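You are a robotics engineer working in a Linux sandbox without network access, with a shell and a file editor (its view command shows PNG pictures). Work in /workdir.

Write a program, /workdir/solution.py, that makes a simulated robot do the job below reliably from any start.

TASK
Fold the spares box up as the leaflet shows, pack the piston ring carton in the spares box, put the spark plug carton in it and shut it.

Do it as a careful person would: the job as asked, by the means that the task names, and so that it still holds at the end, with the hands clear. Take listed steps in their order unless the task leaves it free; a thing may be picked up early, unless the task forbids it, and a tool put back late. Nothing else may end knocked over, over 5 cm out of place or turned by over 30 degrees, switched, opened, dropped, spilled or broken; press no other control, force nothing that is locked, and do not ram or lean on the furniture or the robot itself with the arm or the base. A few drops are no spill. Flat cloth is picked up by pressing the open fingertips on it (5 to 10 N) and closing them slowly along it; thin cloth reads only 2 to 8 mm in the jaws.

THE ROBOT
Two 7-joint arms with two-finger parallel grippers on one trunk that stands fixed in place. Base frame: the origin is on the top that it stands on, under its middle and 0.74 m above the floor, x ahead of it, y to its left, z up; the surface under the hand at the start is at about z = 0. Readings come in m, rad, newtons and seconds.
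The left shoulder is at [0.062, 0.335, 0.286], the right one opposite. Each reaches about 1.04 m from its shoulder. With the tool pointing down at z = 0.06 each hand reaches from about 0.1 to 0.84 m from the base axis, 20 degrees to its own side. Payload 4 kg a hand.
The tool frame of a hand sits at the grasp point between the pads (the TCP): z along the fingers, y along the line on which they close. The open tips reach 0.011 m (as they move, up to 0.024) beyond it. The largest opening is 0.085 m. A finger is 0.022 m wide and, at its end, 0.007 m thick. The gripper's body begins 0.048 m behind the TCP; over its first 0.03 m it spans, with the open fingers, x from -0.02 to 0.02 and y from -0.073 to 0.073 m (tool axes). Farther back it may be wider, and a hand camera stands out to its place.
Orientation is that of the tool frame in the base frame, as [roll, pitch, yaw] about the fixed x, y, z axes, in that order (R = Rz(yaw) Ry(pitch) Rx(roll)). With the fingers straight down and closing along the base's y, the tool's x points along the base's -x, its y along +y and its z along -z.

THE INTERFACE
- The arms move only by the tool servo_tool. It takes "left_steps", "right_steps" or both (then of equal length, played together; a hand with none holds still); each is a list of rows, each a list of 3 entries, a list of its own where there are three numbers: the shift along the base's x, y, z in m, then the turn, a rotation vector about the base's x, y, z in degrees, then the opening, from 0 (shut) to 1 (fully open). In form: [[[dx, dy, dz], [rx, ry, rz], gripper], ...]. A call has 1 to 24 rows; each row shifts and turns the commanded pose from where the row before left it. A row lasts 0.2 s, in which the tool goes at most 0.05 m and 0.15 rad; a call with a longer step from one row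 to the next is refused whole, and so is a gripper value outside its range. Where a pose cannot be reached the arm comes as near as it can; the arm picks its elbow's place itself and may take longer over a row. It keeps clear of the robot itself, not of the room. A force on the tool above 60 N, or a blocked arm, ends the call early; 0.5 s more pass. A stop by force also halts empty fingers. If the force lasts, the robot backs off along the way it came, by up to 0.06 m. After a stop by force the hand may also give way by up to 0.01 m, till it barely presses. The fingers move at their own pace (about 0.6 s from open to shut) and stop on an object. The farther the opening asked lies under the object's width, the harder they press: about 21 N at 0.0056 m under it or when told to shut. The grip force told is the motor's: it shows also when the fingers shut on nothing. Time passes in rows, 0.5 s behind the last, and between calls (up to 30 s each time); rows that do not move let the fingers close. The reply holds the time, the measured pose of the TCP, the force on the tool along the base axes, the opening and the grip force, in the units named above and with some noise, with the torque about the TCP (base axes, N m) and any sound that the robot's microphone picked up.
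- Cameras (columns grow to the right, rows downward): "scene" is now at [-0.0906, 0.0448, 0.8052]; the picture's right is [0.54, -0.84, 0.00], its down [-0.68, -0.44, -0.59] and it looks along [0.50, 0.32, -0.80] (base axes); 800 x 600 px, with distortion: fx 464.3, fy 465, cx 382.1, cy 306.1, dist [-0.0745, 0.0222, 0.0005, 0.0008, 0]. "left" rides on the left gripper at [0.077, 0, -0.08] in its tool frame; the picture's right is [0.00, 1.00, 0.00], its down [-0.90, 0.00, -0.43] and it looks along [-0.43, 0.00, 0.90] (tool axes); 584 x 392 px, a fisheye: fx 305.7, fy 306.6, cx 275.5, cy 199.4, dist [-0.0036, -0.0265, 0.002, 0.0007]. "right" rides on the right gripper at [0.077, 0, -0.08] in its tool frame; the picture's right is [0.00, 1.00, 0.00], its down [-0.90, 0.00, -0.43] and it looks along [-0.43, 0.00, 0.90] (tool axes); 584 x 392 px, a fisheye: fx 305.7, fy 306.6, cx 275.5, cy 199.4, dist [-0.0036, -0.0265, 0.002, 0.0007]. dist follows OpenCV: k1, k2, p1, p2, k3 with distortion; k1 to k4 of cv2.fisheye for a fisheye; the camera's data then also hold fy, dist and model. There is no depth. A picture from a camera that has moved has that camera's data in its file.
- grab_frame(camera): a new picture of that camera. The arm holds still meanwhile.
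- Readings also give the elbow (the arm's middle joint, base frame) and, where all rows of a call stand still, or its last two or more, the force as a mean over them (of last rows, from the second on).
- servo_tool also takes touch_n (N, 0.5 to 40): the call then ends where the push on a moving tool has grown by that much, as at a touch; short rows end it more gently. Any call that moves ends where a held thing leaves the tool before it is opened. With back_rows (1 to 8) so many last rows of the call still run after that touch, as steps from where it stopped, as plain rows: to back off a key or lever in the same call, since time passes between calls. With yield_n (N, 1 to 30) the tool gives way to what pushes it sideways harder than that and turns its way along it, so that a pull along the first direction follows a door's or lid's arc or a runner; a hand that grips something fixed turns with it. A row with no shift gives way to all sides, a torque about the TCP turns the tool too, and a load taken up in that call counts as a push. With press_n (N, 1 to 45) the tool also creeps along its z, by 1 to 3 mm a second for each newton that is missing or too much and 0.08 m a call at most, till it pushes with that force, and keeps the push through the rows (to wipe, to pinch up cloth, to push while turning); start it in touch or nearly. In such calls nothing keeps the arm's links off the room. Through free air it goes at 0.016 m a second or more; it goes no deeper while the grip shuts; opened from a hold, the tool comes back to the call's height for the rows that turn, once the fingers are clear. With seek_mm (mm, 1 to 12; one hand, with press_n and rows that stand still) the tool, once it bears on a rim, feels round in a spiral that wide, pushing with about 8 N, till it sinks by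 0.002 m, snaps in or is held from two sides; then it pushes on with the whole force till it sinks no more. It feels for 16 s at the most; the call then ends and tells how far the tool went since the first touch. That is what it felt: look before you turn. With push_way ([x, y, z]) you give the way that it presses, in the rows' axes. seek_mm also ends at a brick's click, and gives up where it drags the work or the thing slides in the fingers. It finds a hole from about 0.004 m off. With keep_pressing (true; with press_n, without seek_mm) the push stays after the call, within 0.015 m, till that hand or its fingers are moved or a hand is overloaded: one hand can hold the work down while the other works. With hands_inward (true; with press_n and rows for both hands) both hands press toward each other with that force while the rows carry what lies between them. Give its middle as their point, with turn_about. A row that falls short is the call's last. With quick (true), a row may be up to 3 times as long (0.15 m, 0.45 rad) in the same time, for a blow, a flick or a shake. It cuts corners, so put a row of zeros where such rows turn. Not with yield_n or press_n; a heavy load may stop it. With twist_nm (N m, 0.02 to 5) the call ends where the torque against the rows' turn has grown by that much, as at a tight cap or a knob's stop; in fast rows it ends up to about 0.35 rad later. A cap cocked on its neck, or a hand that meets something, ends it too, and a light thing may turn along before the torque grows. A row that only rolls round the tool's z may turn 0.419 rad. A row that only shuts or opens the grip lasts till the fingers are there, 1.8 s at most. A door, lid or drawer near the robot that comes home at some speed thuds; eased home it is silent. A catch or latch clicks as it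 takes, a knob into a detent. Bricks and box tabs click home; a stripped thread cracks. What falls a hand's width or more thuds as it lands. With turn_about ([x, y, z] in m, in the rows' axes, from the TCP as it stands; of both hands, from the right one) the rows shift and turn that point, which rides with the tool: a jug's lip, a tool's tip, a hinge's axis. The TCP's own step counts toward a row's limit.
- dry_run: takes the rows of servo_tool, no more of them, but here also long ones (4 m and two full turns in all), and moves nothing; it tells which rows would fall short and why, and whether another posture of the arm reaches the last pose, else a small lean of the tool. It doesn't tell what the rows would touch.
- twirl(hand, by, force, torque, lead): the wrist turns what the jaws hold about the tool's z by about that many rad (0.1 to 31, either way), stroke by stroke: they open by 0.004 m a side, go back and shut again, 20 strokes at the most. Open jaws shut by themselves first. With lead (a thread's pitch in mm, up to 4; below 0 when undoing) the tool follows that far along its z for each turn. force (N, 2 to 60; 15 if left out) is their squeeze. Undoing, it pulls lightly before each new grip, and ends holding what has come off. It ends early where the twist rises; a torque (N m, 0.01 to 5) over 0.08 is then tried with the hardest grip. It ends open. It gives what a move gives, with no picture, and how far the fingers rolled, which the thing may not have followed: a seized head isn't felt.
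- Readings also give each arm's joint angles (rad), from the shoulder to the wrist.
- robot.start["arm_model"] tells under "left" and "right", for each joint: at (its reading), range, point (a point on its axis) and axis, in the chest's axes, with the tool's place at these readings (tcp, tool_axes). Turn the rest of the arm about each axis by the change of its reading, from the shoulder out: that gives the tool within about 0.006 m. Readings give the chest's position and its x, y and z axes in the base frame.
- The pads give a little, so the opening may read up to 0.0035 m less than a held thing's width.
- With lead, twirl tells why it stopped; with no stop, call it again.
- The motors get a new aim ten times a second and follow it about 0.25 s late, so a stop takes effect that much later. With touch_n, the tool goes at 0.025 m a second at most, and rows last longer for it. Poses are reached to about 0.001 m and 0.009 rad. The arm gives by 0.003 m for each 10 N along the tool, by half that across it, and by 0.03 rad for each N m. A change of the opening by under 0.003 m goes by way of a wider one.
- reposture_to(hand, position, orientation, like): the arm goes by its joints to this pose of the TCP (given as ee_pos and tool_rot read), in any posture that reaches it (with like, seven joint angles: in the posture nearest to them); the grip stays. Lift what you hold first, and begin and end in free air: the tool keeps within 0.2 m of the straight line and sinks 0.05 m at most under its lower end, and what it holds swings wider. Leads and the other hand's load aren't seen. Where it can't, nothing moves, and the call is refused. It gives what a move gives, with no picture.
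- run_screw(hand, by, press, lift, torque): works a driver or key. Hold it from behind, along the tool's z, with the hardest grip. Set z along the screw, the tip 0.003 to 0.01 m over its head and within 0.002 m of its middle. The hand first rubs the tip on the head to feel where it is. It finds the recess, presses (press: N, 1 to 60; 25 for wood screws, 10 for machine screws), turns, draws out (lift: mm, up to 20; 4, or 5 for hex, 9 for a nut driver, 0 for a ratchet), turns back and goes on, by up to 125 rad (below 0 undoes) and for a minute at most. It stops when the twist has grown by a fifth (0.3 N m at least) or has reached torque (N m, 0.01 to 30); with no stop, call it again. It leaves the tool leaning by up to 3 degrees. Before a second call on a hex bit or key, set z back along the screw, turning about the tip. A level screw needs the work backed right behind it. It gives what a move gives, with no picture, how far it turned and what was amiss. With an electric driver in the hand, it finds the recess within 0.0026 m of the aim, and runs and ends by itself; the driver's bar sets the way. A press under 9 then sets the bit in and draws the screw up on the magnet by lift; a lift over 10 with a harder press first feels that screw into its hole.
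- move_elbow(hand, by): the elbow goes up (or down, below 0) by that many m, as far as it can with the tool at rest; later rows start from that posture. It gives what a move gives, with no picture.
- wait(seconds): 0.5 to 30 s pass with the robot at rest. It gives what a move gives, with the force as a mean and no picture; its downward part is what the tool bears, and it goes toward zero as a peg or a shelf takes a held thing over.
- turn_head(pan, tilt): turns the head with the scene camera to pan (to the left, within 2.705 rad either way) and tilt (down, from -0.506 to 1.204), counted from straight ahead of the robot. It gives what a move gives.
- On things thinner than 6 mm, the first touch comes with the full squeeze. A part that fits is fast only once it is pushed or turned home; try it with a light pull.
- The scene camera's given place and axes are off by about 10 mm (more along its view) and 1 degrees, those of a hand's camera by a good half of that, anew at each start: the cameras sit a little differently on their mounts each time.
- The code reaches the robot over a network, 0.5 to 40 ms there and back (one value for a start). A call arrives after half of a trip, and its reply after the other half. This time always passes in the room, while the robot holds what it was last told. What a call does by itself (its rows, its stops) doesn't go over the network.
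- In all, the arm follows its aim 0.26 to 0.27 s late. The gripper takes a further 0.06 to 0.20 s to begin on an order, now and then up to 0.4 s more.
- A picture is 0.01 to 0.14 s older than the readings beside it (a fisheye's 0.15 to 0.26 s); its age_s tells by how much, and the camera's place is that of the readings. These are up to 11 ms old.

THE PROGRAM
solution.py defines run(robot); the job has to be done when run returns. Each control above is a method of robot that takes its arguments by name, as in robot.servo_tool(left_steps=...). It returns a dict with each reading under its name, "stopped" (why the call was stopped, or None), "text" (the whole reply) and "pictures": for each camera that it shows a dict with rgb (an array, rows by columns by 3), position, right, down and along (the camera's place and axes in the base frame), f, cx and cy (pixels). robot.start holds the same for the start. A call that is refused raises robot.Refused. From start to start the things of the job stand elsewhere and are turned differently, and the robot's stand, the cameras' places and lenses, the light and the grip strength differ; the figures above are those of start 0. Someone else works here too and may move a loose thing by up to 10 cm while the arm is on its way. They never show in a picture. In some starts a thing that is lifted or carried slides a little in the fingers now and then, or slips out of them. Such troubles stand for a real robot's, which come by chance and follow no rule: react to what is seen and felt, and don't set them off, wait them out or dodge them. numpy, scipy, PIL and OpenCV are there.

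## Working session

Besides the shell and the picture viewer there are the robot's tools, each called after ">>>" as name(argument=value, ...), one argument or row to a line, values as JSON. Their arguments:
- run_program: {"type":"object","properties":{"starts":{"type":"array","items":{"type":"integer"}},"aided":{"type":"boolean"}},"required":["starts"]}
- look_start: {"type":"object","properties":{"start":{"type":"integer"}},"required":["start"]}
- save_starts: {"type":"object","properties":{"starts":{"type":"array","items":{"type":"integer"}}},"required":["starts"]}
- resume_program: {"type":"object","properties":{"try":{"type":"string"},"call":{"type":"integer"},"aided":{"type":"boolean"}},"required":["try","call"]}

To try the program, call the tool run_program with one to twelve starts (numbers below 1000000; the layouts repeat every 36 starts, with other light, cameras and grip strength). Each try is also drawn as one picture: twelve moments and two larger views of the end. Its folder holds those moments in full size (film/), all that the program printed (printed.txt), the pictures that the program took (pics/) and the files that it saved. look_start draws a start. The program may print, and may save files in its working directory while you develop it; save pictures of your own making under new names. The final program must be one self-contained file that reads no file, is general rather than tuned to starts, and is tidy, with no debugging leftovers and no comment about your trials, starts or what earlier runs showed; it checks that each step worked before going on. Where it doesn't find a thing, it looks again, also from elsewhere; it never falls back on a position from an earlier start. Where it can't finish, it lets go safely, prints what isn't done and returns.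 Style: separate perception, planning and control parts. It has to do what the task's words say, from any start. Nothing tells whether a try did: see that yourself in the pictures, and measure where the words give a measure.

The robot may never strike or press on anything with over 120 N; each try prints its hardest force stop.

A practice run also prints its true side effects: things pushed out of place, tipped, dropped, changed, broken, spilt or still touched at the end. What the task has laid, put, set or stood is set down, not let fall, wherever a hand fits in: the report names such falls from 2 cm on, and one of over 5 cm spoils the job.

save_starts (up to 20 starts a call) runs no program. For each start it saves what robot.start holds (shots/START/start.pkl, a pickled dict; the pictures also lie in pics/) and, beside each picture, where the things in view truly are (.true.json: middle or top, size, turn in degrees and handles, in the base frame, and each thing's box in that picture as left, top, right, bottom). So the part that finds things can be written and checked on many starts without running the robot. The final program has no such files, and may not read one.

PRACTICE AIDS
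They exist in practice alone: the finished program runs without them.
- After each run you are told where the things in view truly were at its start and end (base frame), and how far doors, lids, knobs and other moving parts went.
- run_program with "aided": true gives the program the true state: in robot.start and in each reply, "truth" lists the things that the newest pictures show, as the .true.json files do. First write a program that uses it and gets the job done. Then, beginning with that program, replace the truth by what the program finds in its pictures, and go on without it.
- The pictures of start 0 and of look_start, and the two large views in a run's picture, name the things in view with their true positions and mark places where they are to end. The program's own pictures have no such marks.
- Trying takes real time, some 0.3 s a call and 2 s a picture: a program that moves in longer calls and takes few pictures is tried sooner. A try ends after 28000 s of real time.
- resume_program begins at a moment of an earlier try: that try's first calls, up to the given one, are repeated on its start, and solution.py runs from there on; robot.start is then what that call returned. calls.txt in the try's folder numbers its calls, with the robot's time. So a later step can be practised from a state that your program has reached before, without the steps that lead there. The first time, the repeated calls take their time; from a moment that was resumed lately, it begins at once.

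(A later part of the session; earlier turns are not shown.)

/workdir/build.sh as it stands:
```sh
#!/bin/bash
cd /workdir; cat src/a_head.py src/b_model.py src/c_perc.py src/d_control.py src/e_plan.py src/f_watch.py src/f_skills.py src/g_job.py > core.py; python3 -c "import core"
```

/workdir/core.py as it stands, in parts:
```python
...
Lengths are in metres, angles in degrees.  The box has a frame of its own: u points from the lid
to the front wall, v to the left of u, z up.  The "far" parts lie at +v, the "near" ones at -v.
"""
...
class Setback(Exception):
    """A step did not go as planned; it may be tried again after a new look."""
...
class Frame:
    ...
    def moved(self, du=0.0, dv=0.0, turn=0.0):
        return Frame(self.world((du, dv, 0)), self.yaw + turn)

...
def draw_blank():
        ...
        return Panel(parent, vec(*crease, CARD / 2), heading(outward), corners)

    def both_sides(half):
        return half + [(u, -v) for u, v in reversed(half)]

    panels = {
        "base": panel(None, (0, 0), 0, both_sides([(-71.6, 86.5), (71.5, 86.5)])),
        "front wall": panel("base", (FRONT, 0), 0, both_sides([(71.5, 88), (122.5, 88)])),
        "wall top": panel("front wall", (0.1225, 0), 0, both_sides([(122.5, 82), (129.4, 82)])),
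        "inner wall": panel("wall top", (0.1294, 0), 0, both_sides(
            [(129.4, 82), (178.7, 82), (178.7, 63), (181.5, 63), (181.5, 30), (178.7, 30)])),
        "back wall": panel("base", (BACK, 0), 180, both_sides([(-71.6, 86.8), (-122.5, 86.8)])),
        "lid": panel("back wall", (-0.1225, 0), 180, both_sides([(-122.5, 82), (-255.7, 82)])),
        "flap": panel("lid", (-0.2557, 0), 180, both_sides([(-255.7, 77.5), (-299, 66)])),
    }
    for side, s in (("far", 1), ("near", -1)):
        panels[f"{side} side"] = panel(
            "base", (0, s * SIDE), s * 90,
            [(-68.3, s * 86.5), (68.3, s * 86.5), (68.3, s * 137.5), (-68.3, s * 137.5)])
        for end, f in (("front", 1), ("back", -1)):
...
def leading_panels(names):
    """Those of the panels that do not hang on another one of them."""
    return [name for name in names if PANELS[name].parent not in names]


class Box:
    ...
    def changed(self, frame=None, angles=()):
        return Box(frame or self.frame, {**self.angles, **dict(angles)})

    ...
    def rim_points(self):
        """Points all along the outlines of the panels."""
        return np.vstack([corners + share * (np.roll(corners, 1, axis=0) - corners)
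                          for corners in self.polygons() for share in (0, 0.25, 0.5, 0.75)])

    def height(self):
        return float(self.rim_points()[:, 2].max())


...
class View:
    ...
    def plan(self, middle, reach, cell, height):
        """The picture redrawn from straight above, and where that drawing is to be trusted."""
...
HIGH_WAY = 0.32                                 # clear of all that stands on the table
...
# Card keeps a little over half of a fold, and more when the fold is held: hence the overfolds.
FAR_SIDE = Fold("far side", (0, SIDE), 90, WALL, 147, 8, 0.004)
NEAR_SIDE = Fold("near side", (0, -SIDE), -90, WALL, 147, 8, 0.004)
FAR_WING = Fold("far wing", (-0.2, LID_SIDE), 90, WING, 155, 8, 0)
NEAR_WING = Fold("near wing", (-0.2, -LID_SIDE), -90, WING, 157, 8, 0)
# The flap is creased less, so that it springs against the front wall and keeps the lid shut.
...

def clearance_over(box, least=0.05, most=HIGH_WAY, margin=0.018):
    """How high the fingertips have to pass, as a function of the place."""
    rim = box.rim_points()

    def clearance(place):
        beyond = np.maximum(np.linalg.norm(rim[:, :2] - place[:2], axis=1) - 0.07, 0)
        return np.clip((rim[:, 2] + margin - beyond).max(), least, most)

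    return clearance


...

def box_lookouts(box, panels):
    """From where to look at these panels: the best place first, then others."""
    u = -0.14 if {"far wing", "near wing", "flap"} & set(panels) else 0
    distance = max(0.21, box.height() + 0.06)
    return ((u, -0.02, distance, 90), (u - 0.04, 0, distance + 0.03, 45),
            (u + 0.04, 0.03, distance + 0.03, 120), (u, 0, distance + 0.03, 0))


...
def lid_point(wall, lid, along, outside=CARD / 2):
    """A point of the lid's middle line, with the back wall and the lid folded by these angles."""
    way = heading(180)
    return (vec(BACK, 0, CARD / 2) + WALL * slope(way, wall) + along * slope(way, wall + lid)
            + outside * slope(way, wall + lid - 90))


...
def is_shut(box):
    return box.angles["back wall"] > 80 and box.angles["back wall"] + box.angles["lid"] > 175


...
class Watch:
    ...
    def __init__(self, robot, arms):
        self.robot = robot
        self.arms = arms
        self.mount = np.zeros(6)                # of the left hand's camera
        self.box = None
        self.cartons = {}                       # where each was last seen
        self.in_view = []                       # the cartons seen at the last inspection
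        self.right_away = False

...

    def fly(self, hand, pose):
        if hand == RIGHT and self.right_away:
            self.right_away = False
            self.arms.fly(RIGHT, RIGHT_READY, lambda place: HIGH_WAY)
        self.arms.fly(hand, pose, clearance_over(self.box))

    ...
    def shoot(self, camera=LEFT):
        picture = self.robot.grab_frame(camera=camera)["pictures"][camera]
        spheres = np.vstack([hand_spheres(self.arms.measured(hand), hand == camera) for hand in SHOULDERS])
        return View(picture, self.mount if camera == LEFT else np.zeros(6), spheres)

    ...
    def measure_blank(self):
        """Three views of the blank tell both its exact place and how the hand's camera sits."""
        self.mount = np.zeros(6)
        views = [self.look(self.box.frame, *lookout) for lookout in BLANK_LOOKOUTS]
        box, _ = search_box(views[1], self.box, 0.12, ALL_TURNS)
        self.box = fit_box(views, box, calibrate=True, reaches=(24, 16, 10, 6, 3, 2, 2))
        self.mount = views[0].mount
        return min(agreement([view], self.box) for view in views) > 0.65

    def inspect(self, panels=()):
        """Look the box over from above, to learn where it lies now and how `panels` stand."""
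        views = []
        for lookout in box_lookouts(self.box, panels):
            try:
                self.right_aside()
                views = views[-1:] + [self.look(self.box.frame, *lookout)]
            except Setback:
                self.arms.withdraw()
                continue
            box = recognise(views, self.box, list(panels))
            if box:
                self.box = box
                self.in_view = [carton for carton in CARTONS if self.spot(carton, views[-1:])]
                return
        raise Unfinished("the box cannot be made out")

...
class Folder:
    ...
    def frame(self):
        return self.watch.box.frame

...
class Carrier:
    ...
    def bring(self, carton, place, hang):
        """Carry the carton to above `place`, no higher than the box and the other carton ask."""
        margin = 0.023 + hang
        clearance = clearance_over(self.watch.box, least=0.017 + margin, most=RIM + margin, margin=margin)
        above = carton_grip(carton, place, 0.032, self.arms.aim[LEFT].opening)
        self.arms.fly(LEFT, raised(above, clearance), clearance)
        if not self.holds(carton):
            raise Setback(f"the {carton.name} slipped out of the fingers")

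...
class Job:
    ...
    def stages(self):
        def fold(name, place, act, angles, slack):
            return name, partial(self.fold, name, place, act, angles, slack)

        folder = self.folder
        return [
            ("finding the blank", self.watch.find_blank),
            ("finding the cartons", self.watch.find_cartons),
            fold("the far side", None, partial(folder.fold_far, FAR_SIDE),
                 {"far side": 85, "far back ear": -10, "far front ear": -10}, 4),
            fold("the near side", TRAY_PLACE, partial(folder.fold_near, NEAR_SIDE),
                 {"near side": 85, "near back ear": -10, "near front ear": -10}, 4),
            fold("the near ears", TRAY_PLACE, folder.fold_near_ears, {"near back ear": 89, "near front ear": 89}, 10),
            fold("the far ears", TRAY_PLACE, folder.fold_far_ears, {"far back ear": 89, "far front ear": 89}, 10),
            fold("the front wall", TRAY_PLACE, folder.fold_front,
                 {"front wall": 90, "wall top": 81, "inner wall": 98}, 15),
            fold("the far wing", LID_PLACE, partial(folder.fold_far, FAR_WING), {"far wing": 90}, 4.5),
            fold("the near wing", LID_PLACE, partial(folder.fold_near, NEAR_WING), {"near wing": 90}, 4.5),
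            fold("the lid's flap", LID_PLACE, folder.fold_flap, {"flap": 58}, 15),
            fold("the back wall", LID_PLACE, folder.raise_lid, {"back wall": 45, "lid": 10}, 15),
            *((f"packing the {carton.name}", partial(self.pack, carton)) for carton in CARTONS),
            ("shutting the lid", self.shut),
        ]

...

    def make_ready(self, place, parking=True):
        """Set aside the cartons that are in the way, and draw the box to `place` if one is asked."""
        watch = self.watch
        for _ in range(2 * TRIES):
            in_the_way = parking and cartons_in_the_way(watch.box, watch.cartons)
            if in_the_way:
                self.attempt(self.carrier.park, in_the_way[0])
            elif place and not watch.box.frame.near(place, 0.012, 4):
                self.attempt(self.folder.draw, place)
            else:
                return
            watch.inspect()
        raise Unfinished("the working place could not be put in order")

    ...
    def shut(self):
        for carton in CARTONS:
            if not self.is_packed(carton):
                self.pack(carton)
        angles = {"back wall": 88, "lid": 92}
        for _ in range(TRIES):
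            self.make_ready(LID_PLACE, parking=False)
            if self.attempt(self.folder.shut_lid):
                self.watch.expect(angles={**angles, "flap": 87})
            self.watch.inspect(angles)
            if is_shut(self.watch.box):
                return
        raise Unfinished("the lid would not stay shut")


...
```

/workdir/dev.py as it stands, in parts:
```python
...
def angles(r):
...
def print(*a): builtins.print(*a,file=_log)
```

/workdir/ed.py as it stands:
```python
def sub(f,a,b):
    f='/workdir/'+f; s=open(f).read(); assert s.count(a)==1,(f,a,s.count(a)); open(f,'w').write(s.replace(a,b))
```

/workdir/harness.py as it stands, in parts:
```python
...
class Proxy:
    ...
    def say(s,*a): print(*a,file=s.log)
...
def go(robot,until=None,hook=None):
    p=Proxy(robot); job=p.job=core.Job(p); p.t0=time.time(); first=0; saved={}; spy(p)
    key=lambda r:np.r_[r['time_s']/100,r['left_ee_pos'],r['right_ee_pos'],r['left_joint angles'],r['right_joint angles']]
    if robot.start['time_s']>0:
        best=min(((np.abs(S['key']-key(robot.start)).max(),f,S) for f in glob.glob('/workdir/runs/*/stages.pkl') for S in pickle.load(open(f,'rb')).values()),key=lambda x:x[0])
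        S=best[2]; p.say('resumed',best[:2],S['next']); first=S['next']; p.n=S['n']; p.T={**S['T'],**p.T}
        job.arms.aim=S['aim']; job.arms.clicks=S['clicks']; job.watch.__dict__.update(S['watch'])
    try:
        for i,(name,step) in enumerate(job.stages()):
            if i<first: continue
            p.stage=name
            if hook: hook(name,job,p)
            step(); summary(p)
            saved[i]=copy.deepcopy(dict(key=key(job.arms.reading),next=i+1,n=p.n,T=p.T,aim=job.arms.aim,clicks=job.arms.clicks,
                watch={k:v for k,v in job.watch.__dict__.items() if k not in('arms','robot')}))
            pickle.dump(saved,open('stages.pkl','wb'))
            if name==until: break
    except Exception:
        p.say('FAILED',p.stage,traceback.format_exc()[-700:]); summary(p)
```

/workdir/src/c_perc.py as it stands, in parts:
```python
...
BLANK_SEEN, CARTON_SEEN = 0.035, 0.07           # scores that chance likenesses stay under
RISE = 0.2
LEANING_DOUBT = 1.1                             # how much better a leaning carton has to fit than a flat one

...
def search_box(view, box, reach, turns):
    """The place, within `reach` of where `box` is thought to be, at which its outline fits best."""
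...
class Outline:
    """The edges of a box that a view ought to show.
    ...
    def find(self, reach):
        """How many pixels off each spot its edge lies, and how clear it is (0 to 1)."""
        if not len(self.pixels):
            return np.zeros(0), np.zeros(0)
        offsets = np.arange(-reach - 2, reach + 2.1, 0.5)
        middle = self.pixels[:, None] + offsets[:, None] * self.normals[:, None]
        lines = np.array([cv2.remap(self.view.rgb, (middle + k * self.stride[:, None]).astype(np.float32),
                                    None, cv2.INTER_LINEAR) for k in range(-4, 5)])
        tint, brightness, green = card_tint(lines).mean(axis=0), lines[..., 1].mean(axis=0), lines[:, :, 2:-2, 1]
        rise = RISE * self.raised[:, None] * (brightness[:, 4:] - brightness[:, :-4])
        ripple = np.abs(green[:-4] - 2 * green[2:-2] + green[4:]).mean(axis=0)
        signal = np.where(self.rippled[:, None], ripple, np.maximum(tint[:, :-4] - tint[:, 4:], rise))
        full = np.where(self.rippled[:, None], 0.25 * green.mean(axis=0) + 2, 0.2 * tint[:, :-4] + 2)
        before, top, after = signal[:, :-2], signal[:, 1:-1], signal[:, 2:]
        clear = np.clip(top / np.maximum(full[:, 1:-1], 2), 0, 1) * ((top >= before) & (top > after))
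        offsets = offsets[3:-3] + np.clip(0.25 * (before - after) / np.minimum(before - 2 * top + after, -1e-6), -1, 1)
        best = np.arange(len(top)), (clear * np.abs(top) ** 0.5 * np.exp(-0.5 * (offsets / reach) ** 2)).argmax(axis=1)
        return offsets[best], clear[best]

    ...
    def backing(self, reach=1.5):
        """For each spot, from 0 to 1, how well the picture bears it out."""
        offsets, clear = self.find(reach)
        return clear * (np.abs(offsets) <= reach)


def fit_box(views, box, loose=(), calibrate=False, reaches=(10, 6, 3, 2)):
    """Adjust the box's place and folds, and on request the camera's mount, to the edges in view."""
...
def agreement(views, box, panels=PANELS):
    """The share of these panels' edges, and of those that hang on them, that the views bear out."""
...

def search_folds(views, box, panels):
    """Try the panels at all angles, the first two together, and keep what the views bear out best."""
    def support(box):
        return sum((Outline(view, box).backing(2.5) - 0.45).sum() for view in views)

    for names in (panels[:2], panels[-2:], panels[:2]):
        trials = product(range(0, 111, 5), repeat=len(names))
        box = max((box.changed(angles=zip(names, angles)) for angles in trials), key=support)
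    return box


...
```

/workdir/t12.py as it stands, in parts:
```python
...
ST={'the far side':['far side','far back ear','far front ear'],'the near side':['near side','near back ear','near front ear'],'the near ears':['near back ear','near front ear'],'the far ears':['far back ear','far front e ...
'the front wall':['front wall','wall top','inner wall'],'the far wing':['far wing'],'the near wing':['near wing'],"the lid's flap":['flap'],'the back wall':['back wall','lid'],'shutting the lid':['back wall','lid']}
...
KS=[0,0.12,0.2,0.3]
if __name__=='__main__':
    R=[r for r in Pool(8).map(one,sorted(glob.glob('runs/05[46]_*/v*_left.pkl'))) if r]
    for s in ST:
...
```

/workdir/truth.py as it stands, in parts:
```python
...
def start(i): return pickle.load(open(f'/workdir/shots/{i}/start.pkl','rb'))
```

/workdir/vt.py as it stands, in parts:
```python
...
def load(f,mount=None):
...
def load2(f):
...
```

```bash
cd /workdir && cat > /tmp/e4.py <<'EOF'
import sys; sys.path.insert(0,'/workdir')
from ed import sub
sub('src/c_perc.py','RISE = 0.2\n','SURE, PLAUSIBLE = 0.55, 0.35                    # shares of a panel\'s edges that a picture bears out\n')
sub('src/c_perc.py','rise = RISE * self','rise = 0.2 * self')
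s=open('src/c_perc.py').read()
a=s.index('def search_folds(')
s=s[:a]+'''def support(views, box, reach=1.5):
    """A score that grows with each edge that the views bear out, and falls with each that they do not."""
    return sum((Outline(view, box).backing(reach) - 0.45).sum() for view in views)


def search_folds(views, box, panels):
    """Try the panels at all angles, two at a time; give the few boxes that the views bear out best."""
    for names in dict.fromkeys((tuple(panels[:2]), tuple(panels[-2:]))):
        trials = [box.changed(angles=zip(names, angles)) for angles in product(range(0, 106, 5), repeat=len(names))]
        trials.sort(key=lambda trial: -support(views, trial, 3))
        box = trials[0]
    return trials[:4]


def recognise(views, guesses, panels):
    """The box as the views show it, with `panels` at whatever angles they stand; None if in doubt."""
    def certainty(box):
        return min([agreement(views, box) - 0.1, *(agreement(views, box, [name]) for name in leading_panels(panels))])

    def best_of(known, starts):
        return max(known + [fit_box(views, start, panels) for start in starts], key=partial(support, views))

    best = best_of([], guesses)
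    if certainty(best) < SURE:
        best = best_of([best], [search_box(views[-1], guess, 0.12, range(-60, 61, 3))[0] for guess in guesses])
    if panels and certainty(best) < SURE:
        best = best_of([best], search_folds(views, guesses[-1].changed(best.frame), panels))
    return best if certainty(best) > PLAUSIBLE else None

'''
open('src/c_perc.py','w').write(s)
sub('src/e_plan.py','''def clearance_over(box, least=0.05, most=HIGH_WAY, margin=0.018):
    """How high the fingertips have to pass, as a function of the place."""
    rim = box.rim_points()
''','''def clearance_over(boxes, least=0.05, most=HIGH_WAY, margin=0.018):
    """How high the fingertips have to pass over any of these shapes, as a function of the place."""
    rim = np.vstack([box.rim_points() for box in boxes])
''')
sub('src/e_plan.py','''def box_lookouts(box, panels):
    """From where to look at these panels: the best place first, then others."""
    u = -0.14 if {"far wing", "near wing", "flap"} & set(panels) else 0
    distance = max(0.21, box.height() + 0.06)
''','''def box_lookouts(boxes, panels):
    """From where to look at these panels: the best place first, then others."""
    u = -0.14 if {"lid", "far wing", "near wing", "flap"} & set(panels) else 0
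    distance = max(0.21, *(box.height() + 0.06 for box in boxes))
''')
sub('src/f_watch.py','''        self.box = None
''','''        self.box = None                         # as it should be by now
        self.last_seen = None
''')
sub('src/f_watch.py','''    def fly(self, hand, pose):
''','''    def guesses(self):
        """The box as it should be, and as it is if the last moves came to nothing."""
        return [self.box] if self.last_seen in (None, self.box) else [self.box, self.last_seen]

    def fly(self, hand, pose):
''')
sub('src/f_watch.py','clearance_over(self.box))','clearance_over(self.guesses()))')
sub('src/f_watch.py','''        self.box = fit_box(views, box, calibrate=True, reaches=(24, 16, 10, 6, 3, 2, 2))
''','''        self.box = self.last_seen = fit_box(views, box, calibrate=True, reaches=(24, 16, 10, 6, 3, 2, 2))
''')
sub('src/f_watch.py','box_lookouts(self.box, panels)','box_lookouts(self.guesses(), panels)')
sub('src/f_watch.py','''            box = recognise(views, self.box, list(panels))
            if box:
                self.box = box
''','''            box = recognise(views, self.guesses(), list(panels))
            if box:
                self.box = self.last_seen = box
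''')
sub('src/f_skills.py','clearance_over(self.watch.box, least','clearance_over([self.watch.box], least')
sub('src/g_job.py','''            if is_shut(self.watch.box):''','''            if is_shut(self.watch.box) and not self.watch.in_view:''')
EOF
python3 /tmp/e4.py && ./build.sh && cat > t13.py <<'EOF'
"recognise with right and wrong expectations"
from vt import *
import core
from multiprocessing import Pool
from t12 import ST
EXP={'the far side':{"far side":85,"far back ear":-10,"far front ear":-10},'the near side':{"near side":85,"near back ear":-10,"near front ear":-10},'the near ears':{"near back ear":89,"near front ear":89},
'the far ears':{"far back ear":89,"far front ear":89},'the front wall':{"front wall":90,"wall top":81,"inner wall":98},'the far wing':{"far wing":90},'the near wing':{"near wing":90},"the lid's flap":{"flap":58},
'the back wall':{"back wall":45,"lid":10},'shutting the lid':{"back wall":88,"lid":92}}
order=list(EXP)
def one(f):
    d=load2(f)
    if d['stack'][-1:]!=['inspect'] or d['stage'] not in EXP and 'packing' not in d['stage']: return []
    V=[d['view']]; out=[]; tb=d['box']; s=d['stage']
    def test(tag,guesses,P):
        t=time.time(); b=recognise(V,guesses,P); L=P if 'lid' in P else leading_panels(P)
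        out.append((tag,f,None if b is None else max(abs(b.angles[n]-tb.angles[n]) for n in L),time.time()-t))
    if s in EXP and 'make_ready' not in d['stack']:
        P=list(EXP[s]); before=d['bel'].changed(angles={n:0 for n in P} if s!='shutting the lid' else {'back wall':45,'lid':9,'flap':57})
        test(s+' ok',[d['bel'],before],P)
        i=order.index(s)
        if i<8:
            n=order[i+1]; P=list(EXP[n]); test(n+' undone',[d['bel'].changed(angles=EXP[n]),d['bel']],P)
    elif 'packing the spark' in s:
        test('shut undone',[d['bel'].changed(angles={**EXP[order[-1]],'flap':87}),d['bel']],['back wall','lid'])
        test('shut half',[d['bel'].changed(angles={**EXP[order[-1]],'flap':87}),d['bel'].changed(angles={'back wall':20,'lid':40})],['back wall','lid'])
    return out
if __name__=='__main__':
    F=sorted(glob.glob(sys.argv[1]+'/v*_left.pkl'))
    R=sum(Pool(2).map(one,F,4),[])
    for tag in dict.fromkeys(r[0] for r in R):
        A=[r for r in R if r[0]==tag]; E=np.array([r[2] for r in A if r[2] is not None])
        print(f'{tag:26s} n={len(A)} none={len(A)-len(E)} err {np.median(E):.1f}/{E.max():.1f} t={np.mean([r[3] for r in A]):.1f}',[r[1][5:-9]+(' none' if r[2] is None else ' %.0f'%r[2]) for r in A if r[2] is None or r[2]>8][:8])
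EOF
time OMP_NUM_THREADS=1 python3 t13.py 'runs/056_*'
```

```text
the far side ok            n=12 none=0 err 1.2/1.4 t=0.1 []
the near side undone       n=12 none=0 err 0.5/0.7 t=0.1 []
the near side ok           n=12 none=0 err 0.9/1.2 t=0.1 []
the near ears undone       n=12 none=1 err 0.7/1.1 t=2.5 ['056_start26/v100 none']
the near ears ok           n=12 none=0 err 1.6/1.9 t=0.1 []
the far ears undone        n=12 none=0 err 0.4/0.6 t=0.1 []
the far ears ok            n=12 none=0 err 1.6/1.8 t=0.1 []
the front wall undone      n=12 none=0 err 0.3/1.3 t=0.1 []
the front wall ok          n=12 none=0 err 1.2/1.5 t=0.2 []
the far wing undone        n=12 none=0 err 0.7/2.2 t=0.2 []
the far wing ok            n=12 none=0 err 0.9/1.4 t=0.1 []
the near wing undone       n=12 none=0 err 1.4/1.9 t=0.2 []
the near wing ok           n=12 none=0 err 0.8/1.1 t=0.2 []
the lid's flap undone      n=12 none=0 err 0.8/1.5 t=0.2 []
the lid's flap ok          n=12 none=0 err 1.4/3.7 t=0.2 []
the back wall undone       n=12 none=0 err 0.4/2.0 t=0.2 []
the back wall ok           n=14 none=0 err 1.1/1.6 t=0.2 []
shut undone                n=12 none=0 err 1.9/2.9 t=0.5 []
shut half                  n=12 none=0 err 2.8/6.9 t=2.0 []
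shutting the lid ok        n=17 none=0 err 3.4/9.5 t=0.6 ['056_start26/v338 10']
real	0m53.027s
user	1m39.405s
sys	0m1.001s
```

```bash
cd /workdir && cat > sab.py <<'EOF'
"dev: sabotage chosen steps to exercise the retries"
import harness, core, pickle, glob, numpy as np
from core import *
def which(robot):
    k=np.r_[robot.start['left_ee_pos'],robot.start['right_ee_pos'],robot.start['head pan, tilt']]
    def d(n):
        s=pickle.load(open(f'/workdir/shots/{n}/start.pkl','rb')); return np.abs(np.r_[s['left_ee_pos'],s['right_ee_pos'],s['head pan, tilt']]-k).max()+np.abs(s['pictures']['scene']['rgb'].astype(float)-robot.start['pictures']['scene']['rgb']).mean()/1000
    return min(range(36),key=d)
def abort(job,p,func,nth):
    "raise a Setback at the nth arms.move called (at any depth) within func"
    import sys
    a=job.arms; real=a.move; n=[0]
    def move(*A,**K):
        f=sys._getframe(1); names=[]
        while f: names.append(f.f_code.co_name); f=f.f_back
        if func in names and 'fly' not in names:
            n[0]+=1
            if n[0]==nth: a.move=real; raise Setback('SABOTAGE %s %d'%(func,nth))
        return real(*A,**K)
    a.move=move
def lie(job,p,du,dv,t):
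    w=job.watch; real=job.make_ready
    def mr(*a,**k):
        real(*a,**k); job.make_ready=real
        w.box=w.last_seen=w.box.changed(w.box.frame.moved(du,dv,t)); p.say('  SABOTAGE belief moved',du,dv,t)
    job.make_ready=mr
def hook_for(plan):
    def hook(name,job,p):
        for key,what in plan.items():
            if key==name:
                (abort if isinstance(what[0],str) else lie)(job,p,*what)
    return hook
EOF
cat > solution.py <<'EOF'
import sys; sys.path.insert(0,'/workdir')
import harness, sab
S='shutting the lid'
PLANS={25:{},
 26:{S:('shut_lid',6),'the far side':(0.04,0.02,10)},
 27:{S:('shut_lid',8),'the near side':('start_crease',2)},
 28:{S:('shut_lid',3),'the near ears':('fold_ear',4),'the far wing':(-0.03,0.01,0)},
 29:{S:('shut_lid',9),'the back wall':('swing_back_wall',7),'the far ears':(0.01,-0.012,3)},
 33:{'the back wall':('raise_lid',12),'the front wall':('raise_front',3),"the lid's flap":(0.02,0.0,0)}}
def run(robot): harness.go(robot,hook=sab.hook_for(PLANS[sab.which(robot)]))
EOF
python3 - <<'EOF'
import sys; sys.path.insert(0,'/workdir')
import sab,pickle,types
for n in (25,26,27,28,29,33):
    r=types.SimpleNamespace(start=pickle.load(open(f'/workdir/shots/{n}/start.pkl','rb'))); print(sab.which(r),end=' ')
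EOF
```

```text
25 26 27 28 29 33 
```

>>> run_program(
  starts=[25,26,27,28,29,33],
  aided=true,
)

```text
start 25: the program ran to its end; ended at 681 s after 306 calls; force stops 0; side effects: none; picture: runs/057_start25/film.png
truly, at the start (base frame, m): spares box middle [0.328, 0.418, 0.002], turned 16.0 degrees; piston ring carton middle [0.66, 0.117, 0.009], turned -111.0 degrees; spares box inside top [0.327, 0.42, 0.003], turned 16.0 degrees; spark plug carton middle [0.52, 0.26, 0.011], turned -144.0 degrees; bottle cap middle [0.587, -0.474, 0.194], turned 135.0 degrees; solvent bottle middle [0.587, -0.474, 0.099], turned 135.0 degrees; spares box right back ear middle [0.409, 0.542, 0.002], turned to 0.0 degrees (shut 90.0, open 0.0); spares box right lid wing middle [0.372, 0.631, 0.002], turned to 0.0 degrees (shut 90.0, open 0.0); spares box right side middle [0.436, 0.449, 0.002], turned to -0.0 degrees (shut 90.0, open 0.0); spares box back wall middle [0.301, 0.512, 0.002], turned to -0.0 degrees (shut 90.0, open 0.0); spares box lid middle [0.275, 0.6, 0.002], turned to 0.0 degrees (shut 90.0, open 0.0); spares box lid flap middle [0.251, 0.684, 0.002], turned to 0.0 degrees (shut 90.0, open 0.0); spares box right front ear middle [0.462, 0.356, 0.002], turned to -0.0 degrees (shut 90.0, open 0.0); spares box left lid wing middle [0.177, 0.575, 0.002], turned to 0.0 degrees (shut 90.0, open 0.0); wash pan middle [0.75, -0.311, 0.051], turned 135.0 degrees; spares box left back ear middle [0.193, 0.48, 0.002], turned to 0.0 degrees (shut 90.0, open 0.0)
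truly, at the end (base frame, m): spares box middle [0.516, 0.224, 0.002], turned 44.0 degrees; spares box inside top [0.515, 0.225, 0.003], turned 44.0 degrees; spares box back wall middle [0.465, 0.276, 0.027], turned to 87.6 degrees (shut 90.0, open 0.0); sweet wrapper middle [0.514, 0.076, 0.0], its own corners [[0.527, 0.094, 0.0], [0.492, 0.075, 0.0], [0.5, 0.059, 0.0], [0.535, 0.078, 0.0]], 100% lying open; spares box left back ear middle [0.427, 0.232, 0.027], turned to 89.4 degrees (shut 90.0, open 0.0); spares box lid middle [0.511, 0.229, 0.051], turned to 93.5 degrees (shut 90.0, open 0.0); pebble middle [0.52, 0.099, 0.002], turned -175.0 degrees; spares box wall top middle [0.564, 0.175, 0.053], turned to 81.5 degrees (shut 90.0, open 0.0); spares box left lid wing middle [0.455, 0.17, 0.032], turned to 90.3 degrees (shut 90.0, open 0.0); spares box left side middle [0.454, 0.163, 0.027], turned to 89.5 degrees (shut 90.0, open 0.0); spares box front wall middle [0.566, 0.173, 0.027], turned to 89.5 degrees (shut 90.0, open 0.0); spares box right lid wing middle [0.572, 0.285, 0.032], turned to 89.9 degrees (shut 90.0, open 0.0); spares box inner wall middle [0.561, 0.178, 0.028], turned to 97.6 degrees (shut 90.0, open 0.0); spares box right side middle [0.578, 0.285, 0.027], turned to 89.4 degrees (shut 90.0, open 0.0); fallen leaf middle [0.785, 0.106, 0.002], turned 18.0 degrees; clean cotton waste middle [0.846, -0.155, 0.016]
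truly, parts that move: spares box right back ear turns from 90 (shut) to 0 (open) degrees: 0 at the start, -19.7 to 166.6 on the way, 89.4 at the end; spares box right lid wing turns from 90 (shut) to 0 (open) degrees: 0 at the start, 0 to 153.1 on the way, 89.9 at the end; spares box right side turns from 90 (shut) to 0 (open) degrees: -0 at the start, -0 to 143.3 on the way, 89.4 at the end; spares box back wall turns from 90 (shut) to 0 (open) degrees: -0 at the start, -0.3 to 90.5 on the way, 87.6 at the end; spares box lid turns from 90 (shut) to 0 (open) degrees: 0 at the start, -0.6 to 93.5 on the way, 93.5 at the end; spares box lid flap turns from 90 (shut) to 0 (open) degrees: 0 at the start, 0 to 106 on the way, 86.3 at the end; spares box right front ear turns from 90 (shut) to 0 (open) degrees: -0 at the start, -19.8 to 167.2 on the way, 89.6 at the end; spares box left lid wing turns from 90 (shut) to 0 (open) degrees: 0 at the start, 0 to 153.6 on the way, 90.3 at the end

start 26: the program ran to its end; ended at 776 s after 349 calls; force stops 0; side effects: none; picture: runs/057_start26/film.png
truly, at the start (base frame, m): spares box middle [0.354, 0.386, 0.002], turned 30.0 degrees; piston ring carton middle [0.62, 0.275, 0.009], turned 38.0 degrees; spares box inside top [0.353, 0.387, 0.003], turned 30.0 degrees; spark plug carton middle [0.589, 0.18, 0.011], turned -52.0 degrees; box leaflet middle [0.223, 0.089, 0.133], turned 126.0 degrees; pebble middle [0.52, 0.029, 0.002], turned -175.0 degrees; sweet wrapper middle [0.514, 0.006, 0.0], its own corners [[0.527, 0.023, 0.0], [0.492, 0.004, 0.0], [0.5, -0.012, 0.0], [0.535, 0.007, 0.0]], 100% lying open; spares box right lid wing middle [0.344, 0.603, 0.002], turned to 0.0 degrees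 (shut 90.0, open 0.0); spares box right back ear middle [0.402, 0.526, 0.002], turned to 0.0 degrees (shut 90.0, open 0.0); spares box left front ear middle [0.307, 0.245, 0.002], turned to -0.0 degrees (shut 90.0, open 0.0); spares box inner wall middle [0.432, 0.253, 0.002], turned to -0.0 degrees (shut 90.0, open 0.0); spares box right side middle [0.451, 0.443, 0.002], turned to -0.0 degrees (shut 90.0, open 0.0); spares box lid middle [0.259, 0.549, 0.002], turned to 0.0 degrees (shut 90.0, open 0.0); spares box back wall middle [0.305, 0.47, 0.002], turned to -0.0 degrees (shut 90.0, open 0.0); spares box wall top middle [0.418, 0.277, 0.002], turned to -0.0 degrees (shut 90.0, open 0.0); spares box lid flap middle [0.214, 0.625, 0.002], turned to 0.0 degrees (shut 90.0, open 0.0)
truly, at the end (base frame, m): spares box middle [0.517, 0.224, 0.002], turned 45.0 degrees; sweet wrapper middle [0.514, 0.006, 0.0], its own corners [[0.527, 0.023, 0.0], [0.492, 0.004, 0.0], [0.5, -0.012, 0.0], [0.535, 0.007, 0.0]], 100% lying open; pebble middle [0.52, 0.029, 0.002], turned -175.0 degrees; spares box back wall middle [0.466, 0.276, 0.027], turned to 87.4 degrees (shut 90.0, open 0.0); spares box left back ear middle [0.427, 0.232, 0.027], turned to 89.4 degrees (shut 90.0, open 0.0); spares box lid middle [0.512, 0.229, 0.054], turned to 91.4 degrees (shut 90.0, open 0.0); spares box left lid wing middle [0.456, 0.17, 0.035], turned to 90.8 degrees (shut 90.0, open 0.0); spares box left side middle [0.455, 0.164, 0.027], turned to 89.5 degrees (shut 90.0, open 0.0); spares box wall top middle [0.565, 0.175, 0.053], turned to 80.7 degrees (shut 90.0, open 0.0); spares box right lid wing middle [0.573, 0.285, 0.035], turned to 88.6 degrees (shut 90.0, open 0.0); spares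 box right side middle [0.579, 0.285, 0.027], turned to 89.5 degrees (shut 90.0, open 0.0); spares box front wall middle [0.567, 0.173, 0.027], turned to 89.5 degrees (shut 90.0, open 0.0); spares box inner wall middle [0.562, 0.178, 0.028], turned to 98.4 degrees (shut 90.0, open 0.0); spares box lid flap middle [0.559, 0.181, 0.034], turned to 88.2 degrees (shut 90.0, open 0.0); fallen leaf middle [0.785, 0.035, 0.002], turned 18.0 degrees; spares box right front ear middle [0.606, 0.216, 0.027], turned to 89.6 degrees (shut 90.0, open 0.0)
truly, parts that move: spares box right lid wing turns from 90 (shut) to 0 (open) degrees: 0 at the start, 0 to 150.9 on the way, 88.6 at the end; spares box right back ear turns from 90 (shut) to 0 (open) degrees: 0 at the start, -23.9 to 166.4 on the way, 89.4 at the end; spares box left front ear turns from 90 (shut) to 0 (open) degrees: -0 at the start, -25.5 to 165.5 on the way, 89.6 at the end; spares box inner wall turns from 90 (shut) to 0 (open) degrees: -0 at the start, -0.2 to 109 on the way, 98.4 at the end; spares box right side turns from 90 (shut) to 0 (open) degrees: -0 at the start, -0 to 144.8 on the way, 89.5 at the end; spares box lid turns from 90 (shut) to 0 (open) degrees: 0 at the start, -1.3 to 91.4 on the way, 91.4 at the end; spares box back wall turns from 90 (shut) to 0 (open) degrees: -0 at the start, -0.3 to 90.5 on the way, 87.4 at the end; spares box wall top turns from 90 (shut) to 0 (open) degrees: -0 at the start, -0 to 97.9 on the way, 80.7 at the end

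start 27: the program ran to its end; ended at 741 s after 334 calls; force stops 0; side effects: none; picture: runs/057_start27/film.png
truly, at the start (base frame, m): spares box middle [0.341, 0.297, 0.002], turned 62.0 degrees; piston ring carton middle [0.626, 0.065, 0.009], turned 148.0 degrees; spares box inside top [0.339, 0.298, 0.003], turned 62.0 degrees; spark plug carton middle [0.538, 0.134, 0.011], turned 40.0 degrees; box leaflet middle [0.21, 0.042, 0.133], turned 130.0 degrees; spares box left front ear middle [0.374, 0.152, 0.002], turned to -0.0 degrees (shut 90.0, open 0.0); pebble middle [0.52, -0.042, 0.002], turned -175.0 degrees; spares box right back ear middle [0.308, 0.441, 0.002], turned to 0.0 degrees (shut 90.0, open 0.0); sweet wrapper middle [0.514, -0.065, 0.0], its own corners [[0.527, -0.048, 0.0], [0.492, -0.067, 0.0], [0.5, -0.082, 0.0], [0.535, -0.064, 0.0]], 100% lying open; spares box right side middle [0.394, 0.396, 0.002], turned to -0.0 degrees (shut 90.0, open 0.0); spares box right lid wing middle [0.219, 0.477, 0.002], turned to 0.0 degrees (shut 90.0, open 0.0); spares box left side middle [0.288, 0.198, 0.002], turned to -0.0 degrees (shut 90.0, open 0.0); spares box right front ear middle [0.48, 0.35, 0.002], turned to -0.0 degrees (shut 90.0, open 0.0); spares box back wall middle [0.255, 0.343, 0.002], turned to -0.0 degrees (shut 90.0, open 0.0); spares box inner wall middle [0.477, 0.224, 0.002], turned to -0.0 degrees (shut 90.0, open 0.0); spares box wall top middle [0.452, 0.238, 0.002], turned to -0.0 degrees (shut 90.0, open 0.0)
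truly, at the end (base frame, m): spares box inside top [0.517, 0.227, 0.003], turned 45.0 degrees; pebble middle [0.52, -0.042, 0.002], turned -175.0 degrees; sweet wrapper middle [0.514, -0.065, 0.0], its own corners [[0.527, -0.048, 0.0], [0.492, -0.067, 0.0], [0.5, -0.082, 0.0], [0.535, -0.064, 0.0]], 100% lying open; spares box back wall middle [0.467, 0.277, 0.027], turned to 87.5 degrees (shut 90.0, open 0.0); spares box lid middle [0.513, 0.231, 0.053], turned to 92.2 degrees (shut 90.0, open 0.0); spares box wall top middle [0.567, 0.177, 0.053], turned to 81.1 degrees (shut 90.0, open 0.0); fallen leaf middle [0.785, -0.036, 0.002], turned 18.0 degrees; spares box front wall middle [0.569, 0.175, 0.027], turned to 89.5 degrees (shut 90.0, open 0.0); spares box left lid wing middle [0.457, 0.171, 0.034], turned to 90.8 degrees (shut 90.0, open 0.0); spares box inner wall middle [0.564, 0.18, 0.028], turned to 98.0 degrees (shut 90.0, open 0.0); spares box lid flap middle [0.561, 0.183, 0.032], turned to 87.5 degrees (shut 90.0, open 0.0); fallen leaf middle [0.768, 0.073, 0.002], turned 100.0 degrees; spares box right lid wing middle [0.574, 0.286, 0.034], turned to 89.0 degrees (shut 90.0, open 0.0); spares box left side middle [0.457, 0.165, 0.027], turned to 89.7 degrees (shut 90.0, open 0.0); spares box right side middle [0.58, 0.287, 0.027], turned to 89.7 degrees (shut 90.0, open 0.0); box leaflet middle [0.21, 0.042, 0.133], turned 130.0 degrees
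truly, parts that move: spares box left front ear turns from 90 (shut) to 0 (open) degrees: -0 at the start, -24.9 to 167.7 on the way, 89.6 at the end; spares box right back ear turns from 90 (shut) to 0 (open) degrees: 0 at the start, -24.9 to 165.3 on the way, 89.4 at the end; spares box right side turns from 90 (shut) to 0 (open) degrees: -0 at the start, -0 to 145.2 on the way, 89.7 at the end; spares box right lid wing turns from 90 (shut) to 0 (open) degrees: 0 at the start, 0 to 151.3 on the way, 89 at the end; spares box left side turns from 90 (shut) to 0 (open) degrees: -0 at the start, -0 to 145.1 on the way, 89.7 at the end; spares box right front ear turns from 90 (shut) to 0 (open) degrees: -0 at the start, -24.9 to 166.5 on the way, 89.6 at the end; spares box back wall turns from 90 (shut) to 0 (open) degrees: -0 at the start, -0.3 to 90.5 on the way, 87.5 at the end; spares box inner wall turns from 90 (shut) to 0 (open) degrees: -0 at the start, -0.3 to 109.1 on the way, 98 at the end

start 28: the program ran to its end; ended at 214 s after 90 calls; force stops 0; side effects: none; picture: runs/057_start28/film.png
truly, at the start (base frame, m): spares box middle [0.383, 0.322, 0.002], turned 33.0 degrees; piston ring carton middle [0.506, 0.046, 0.009], turned 19.0 degrees; spares box inside top [0.382, 0.323, 0.003], turned 33.0 degrees; spark plug carton middle [0.63, 0.096, 0.011], turned -171.0 degrees; bottle cap middle [0.587, -0.615, 0.194], turned 135.0 degrees; solvent bottle middle [0.587, -0.615, 0.099], turned 135.0 degrees; spares box right lid wing middle [0.364, 0.538, 0.002], turned to 0.0 degrees (shut 90.0, open 0.0); spares box right back ear middle [0.425, 0.463, 0.002], turned to 0.0 degrees (shut 90.0, open 0.0); wash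 pan middle [0.75, -0.453, 0.051], turned 135.0 degrees; spares box right side middle [0.477, 0.382, 0.002], turned to -0.0 degrees (shut 90.0, open 0.0); spares box lid middle [0.281, 0.481, 0.002], turned to -0.0 degrees (shut 90.0, open 0.0); spares box lid flap middle [0.234, 0.555, 0.002], turned to 0.0 degrees (shut 90.0, open 0.0); spares box back wall middle [0.33, 0.404, 0.002], turned to -0.0 degrees (shut 90.0, open 0.0); spares box right front ear middle [0.53, 0.3, 0.002], turned to -0.0 degrees (shut 90.0, open 0.0); spares box left lid wing middle [0.194, 0.429, 0.002], turned to 0.0 degrees (shut 90.0, open 0.0); spares box left back ear middle [0.236, 0.343, 0.002], turned to 0.0 degrees (shut 90.0, open 0.0)
truly, at the end (base frame, m): spares box middle [0.447, 0.298, 0.002], turned 44.0 degrees; piston ring carton middle [0.506, 0.046, 0.009], turned 19.0 degrees; spares box inside top [0.446, 0.299, 0.003], turned 44.0 degrees; spark plug carton middle [0.63, 0.096, 0.011], turned -171.0 degrees; pebble middle [0.52, -0.042, 0.002], turned -175.0 degrees; sweet wrapper middle [0.514, -0.065, 0.0], its own corners [[0.527, -0.048, 0.0], [0.492, -0.067, 0.0], [0.5, -0.082, 0.0], [0.535, -0.064, 0.0]], 100% lying open; spares box right side middle [0.51, 0.36, 0.027], turned to 84.8 degrees (shut 90.0, open 0.0); spares box left side middle [0.384, 0.236, 0.027], turned to 86.2 degrees (shut 90.0, open 0.0); spares box left back ear middle [0.328, 0.312, 0.028], turned to 27.3 degrees (shut 90.0, open 0.0); spares box right back ear middle [0.445, 0.431, 0.027], turned to -7.9 degrees (shut 90.0, open 0.0); spares box right front ear middle [0.581, 0.293, 0.027], turned to -7.9 degrees (shut 90.0, open 0.0); spares box left front ear middle [0.448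, 0.163, 0.027], turned to -11.0 degrees (shut 90.0, open 0.0); fallen leaf middle [0.785, -0.036, 0.002], turned 18.0 degrees; spares box back wall middle [0.379, 0.367, 0.002], turned to 0.0 degrees (shut 90.0, open 0.0); spares box front wall middle [0.515, 0.228, 0.002], turned to 0.1 degrees (shut 90.0, open 0.0); spares box wall top middle [0.535, 0.208, 0.002], turned to -0.0 degrees (shut 90.0, open 0.0)
truly, parts that move: spares box right lid wing turns from 90 (shut) to 0 (open) degrees: 0 at the start, 0 to 0 on the way, 0 at the end; spares box right back ear turns from 90 (shut) to 0 (open) degrees: 0 at the start, -20.7 to 0 on the way, -7.9 at the end; spares box right side turns from 90 (shut) to 0 (open) degrees: -0 at the start, -0 to 143.6 on the way, 84.8 at the end; spares box lid turns from 90 (shut) to 0 (open) degrees: -0 at the start, -0.1 to 0.1 on the way, -0 at the end; spares box lid flap turns from 90 (shut) to 0 (open) degrees: 0 at the start, 0 to 0 on the way, 0 at the end; spares box back wall turns from 90 (shut) to 0 (open) degrees: -0 at the start, -0.2 to 0.1 on the way, 0 at the end; spares box right front ear turns from 90 (shut) to 0 (open) degrees: -0 at the start, -20.8 to -0 on the way, -7.9 at the end; spares box left lid wing turns from 90 (shut) to 0 (open) degrees: 0 at the start, 0 to 0.3 on the way, 0.3 at the end

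start 29: the program ran to its end; ended at 858 s after 393 calls; force stops 0; side effects: none; picture: runs/057_start29/film.png
truly, at the start (base frame, m): spares box middle [0.369, 0.339, 0.002], turned 22.0 degrees; piston ring carton middle [0.597, 0.048, 0.009], turned 60.0 degrees; spares box inside top [0.369, 0.341, 0.003], turned 22.0 degrees; spark plug carton middle [0.569, 0.159, 0.011], turned -82.0 degrees; spares box right back ear middle [0.436, 0.471, 0.002], turned to 0.0 degrees (shut 90.0, open 0.0); box leaflet middle [0.212, 0.057, 0.133], turned 131.0 degrees; spares box right side middle [0.473, 0.382, 0.002], turned to -0.0 degrees (shut 90.0, open 0.0); spares box back wall middle [0.332, 0.429, 0.002], turned to -0.0 degrees (shut 90.0, open 0.0); spares box right lid wing middle [0.39, 0.555, 0.002], turned to 0.0 degrees (shut 90.0, open 0.0); spares box right front ear middle [0.51, 0.292, 0.002], turned to -0.0 degrees (shut 90.0, open 0.0); spares box lid middle [0.297, 0.514, 0.002], turned to -0.0 degrees (shut 90.0, open 0.0); spares box front wall middle [0.406, 0.249, 0.002], turned to -0.0 degrees (shut 90.0, open 0.0); spares box inner wall middle [0.428, 0.196, 0.002], turned to -0.0 degrees (shut 90.0, open 0.0); pebble middle [0.52, -0.042, 0.002], turned -175.0 degrees; spares box wall top middle [0.417, 0.222, 0.002], turned to -0.0 degrees (shut 90.0, open 0.0); spares box left front ear middle [0.303, 0.206, 0.002], turned to -0.0 degrees (shut 90.0, open 0.0)
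truly, at the end (base frame, m): spares box middle [0.517, 0.225, 0.002], turned 45.0 degrees; spares box inside top [0.516, 0.226, 0.003], turned 45.0 degrees; spares box lid middle [0.512, 0.23, 0.049], turned to 95.1 degrees (shut 90.0, open 0.0); spares box wall top middle [0.565, 0.176, 0.053], turned to 80.8 degrees (shut 90.0, open 0.0); pebble middle [0.52, -0.042, 0.002], turned -175.0 degrees; spares box left lid wing middle [0.455, 0.171, 0.03], turned to 90.8 degrees (shut 90.0, open 0.0); spares box inner wall middle [0.562, 0.179, 0.028], turned to 98.3 degrees (shut 90.0, open 0.0); sweet wrapper middle [0.514, -0.065, 0.0], its own corners [[0.527, -0.048, 0.0], [0.492, -0.067, 0.0], [0.5, -0.082, 0.0], [0.535, -0.064, 0.0]], 100% lying open; spares box lid flap middle [0.559, 0.182, 0.025], turned to 84.6 degrees (shut 90.0, open 0.0); spares box left side middle [0.455, 0.164, 0.027], turned to 89.8 degrees (shut 90.0, open 0.0); spares box front wall middle [0.567, 0.174, 0.027], turned to 89.5 degrees (shut 90.0, open 0.0); spares box back wall middle [0.466, 0.276, 0.027], turned to 87.7 degrees (shut 90.0, open 0.0); spares box left back ear middle [0.428, 0.232, 0.027], turned to 90.1 degrees (shut 90.0, open 0.0); spares box right lid wing middle [0.572, 0.286, 0.03], turned to 88.2 degrees (shut 90.0, open 0.0); spares box right side middle [0.578, 0.286, 0.027], turned to 89.8 degrees (shut 90.0, open 0.0); fallen leaf middle [0.785, -0.036, 0.002], turned 18.0 degrees
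truly, parts that move: spares box right back ear turns from 90 (shut) to 0 (open) degrees: 0 at the start, -24 to 172 on the way, 89.5 at the end; spares box right side turns from 90 (shut) to 0 (open) degrees: -0 at the start, -0 to 144.9 on the way, 89.8 at the end; spares box back wall turns from 90 (shut) to 0 (open) degrees: -0 at the start, -0.2 to 90.5 on the way, 87.7 at the end; spares box right lid wing turns from 90 (shut) to 0 (open) degrees: 0 at the start, 0 to 149.4 on the way, 88.2 at the end; spares box right front ear turns from 90 (shut) to 0 (open) degrees: -0 at the start, -24.1 to 167.5 on the way, 89.6 at the end; spares box lid turns from 90 (shut) to 0 (open) degrees: -0 at the start, -0.5 to 95.1 on the way, 95.1 at the end; spares box front wall turns from 90 (shut) to 0 (open) degrees: -0 at the start, -0.1 to 90.6 on the way, 89.5 at the end; spares box inner wall turns from 90 (shut) to 0 (open) degrees: -0 at the start, -1.6 to 109.5 on the way, 98.3 at the end

start 33: the program ran to its end; ended at 923 s after 454 calls; force stops 0; side effects: none; picture: runs/057_start33/film.png
truly, at the start (base frame, m): spares box middle [0.31, 0.386, 0.002], turned 53.0 degrees; piston ring carton middle [0.634, 0.102, 0.009], turned -16.0 degrees; spares box inside top [0.309, 0.387, 0.003], turned 53.0 degrees; spark plug carton middle [0.573, 0.209, 0.011], turned 175.0 degrees; bottle cap middle [0.587, -0.544, 0.194], turned 135.0 degrees; solvent bottle middle [0.587, -0.544, 0.099], turned 135.0 degrees; spares box right side middle [0.377, 0.476, 0.002], turned to -0.0 degrees (shut 90.0, open 0.0); spares box right front ear middle [0.455, 0.418, 0.002], turned to -0.0 degrees (shut 90.0, open 0.0); spares box right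 back ear middle [0.3, 0.534, 0.002], turned to 0.0 degrees (shut 90.0, open 0.0); wash pan middle [0.75, -0.382, 0.051], turned 135.0 degrees; spares box front wall middle [0.388, 0.328, 0.002], turned to -0.0 degrees (shut 90.0, open 0.0); spares box wall top middle [0.411, 0.311, 0.002], turned to -0.0 degrees (shut 90.0, open 0.0); spares box right lid wing middle [0.216, 0.582, 0.002], turned to 0.0 degrees (shut 90.0, open 0.0); spares box inner wall middle [0.434, 0.294, 0.002], turned to -0.0 degrees (shut 90.0, open 0.0); spares box back wall middle [0.232, 0.444, 0.002], turned to -0.0 degrees (shut 90.0, open 0.0); spares box lid middle [0.158, 0.499, 0.002], turned to 0.0 degrees (shut 90.0, open 0.0)
truly, at the end (base frame, m): spares box middle [0.57, 0.156, 0.002], turned 44.0 degrees; piston ring carton middle [0.651, 0.022, 0.009], turned -90.0 degrees; spares box inside top [0.568, 0.157, 0.003], turned 44.0 degrees; spark plug carton middle [0.64, 0.105, 0.011], turned -136.0 degrees; spares box lid flap middle [0.446, 0.282, 0.166], turned to 56.8 degrees (shut 90.0, open 0.0); spares box left lid wing middle [0.419, 0.193, 0.106], turned to 91.9 degrees (shut 90.0, open 0.0); spares box wall top middle [0.617, 0.107, 0.053], turned to 80.7 degrees (shut 90.0, open 0.0); spares box lid middle [0.468, 0.26, 0.092], turned to 9.2 degrees (shut 90.0, open 0.0); spares box right lid wing middle [0.537, 0.308, 0.106], turned to 88.5 degrees (shut 90.0, open 0.0); spares box inner wall middle [0.615, 0.109, 0.028], turned to 98.4 degrees (shut 90.0, open 0.0); spares box left side middle [0.507, 0.095, 0.027], turned to 89.1 degrees (shut 90.0, open 0.0); spares box front wall middle [0.62, 0.104, 0.027], turned to 89.5 degrees (shut 90.0, open 0.0);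 spares box left back ear middle [0.48, 0.164, 0.027], turned to 90.4 degrees (shut 90.0, open 0.0); spares box right back ear middle [0.563, 0.245, 0.027], turned to 89.0 degrees (shut 90.0, open 0.0); bottle cap middle [0.587, -0.544, 0.194], turned 135.0 degrees; spares box right side middle [0.632, 0.216, 0.027], turned to 89.4 degrees (shut 90.0, open 0.0)
truly, parts that move: spares box right side turns from 90 (shut) to 0 (open) degrees: -0 at the start, -0 to 144.2 on the way, 89.4 at the end; spares box right front ear turns from 90 (shut) to 0 (open) degrees: -0 at the start, -22.2 to 168.1 on the way, 89.6 at the end; spares box right back ear turns from 90 (shut) to 0 (open) degrees: 0 at the start, -22.2 to 167.4 on the way, 89 at the end; spares box front wall turns from 90 (shut) to 0 (open) degrees: -0 at the start, -0.1 to 90.6 on the way, 89.5 at the end; spares box wall top turns from 90 (shut) to 0 (open) degrees: -0 at the start, -0 to 98 on the way, 80.7 at the end; spares box right lid wing turns from 90 (shut) to 0 (open) degrees: 0 at the start, 0 to 149.2 on the way, 88.5 at the end; spares box inner wall turns from 90 (shut) to 0 (open) degrees: -0 at the start, -0.3 to 108.8 on the way, 98.4 at the end; spares box back wall turns from 90 (shut) to 0 (open) degrees: -0 at the start, -0.1 to 90.5 on the way, 45.5 at the end
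```

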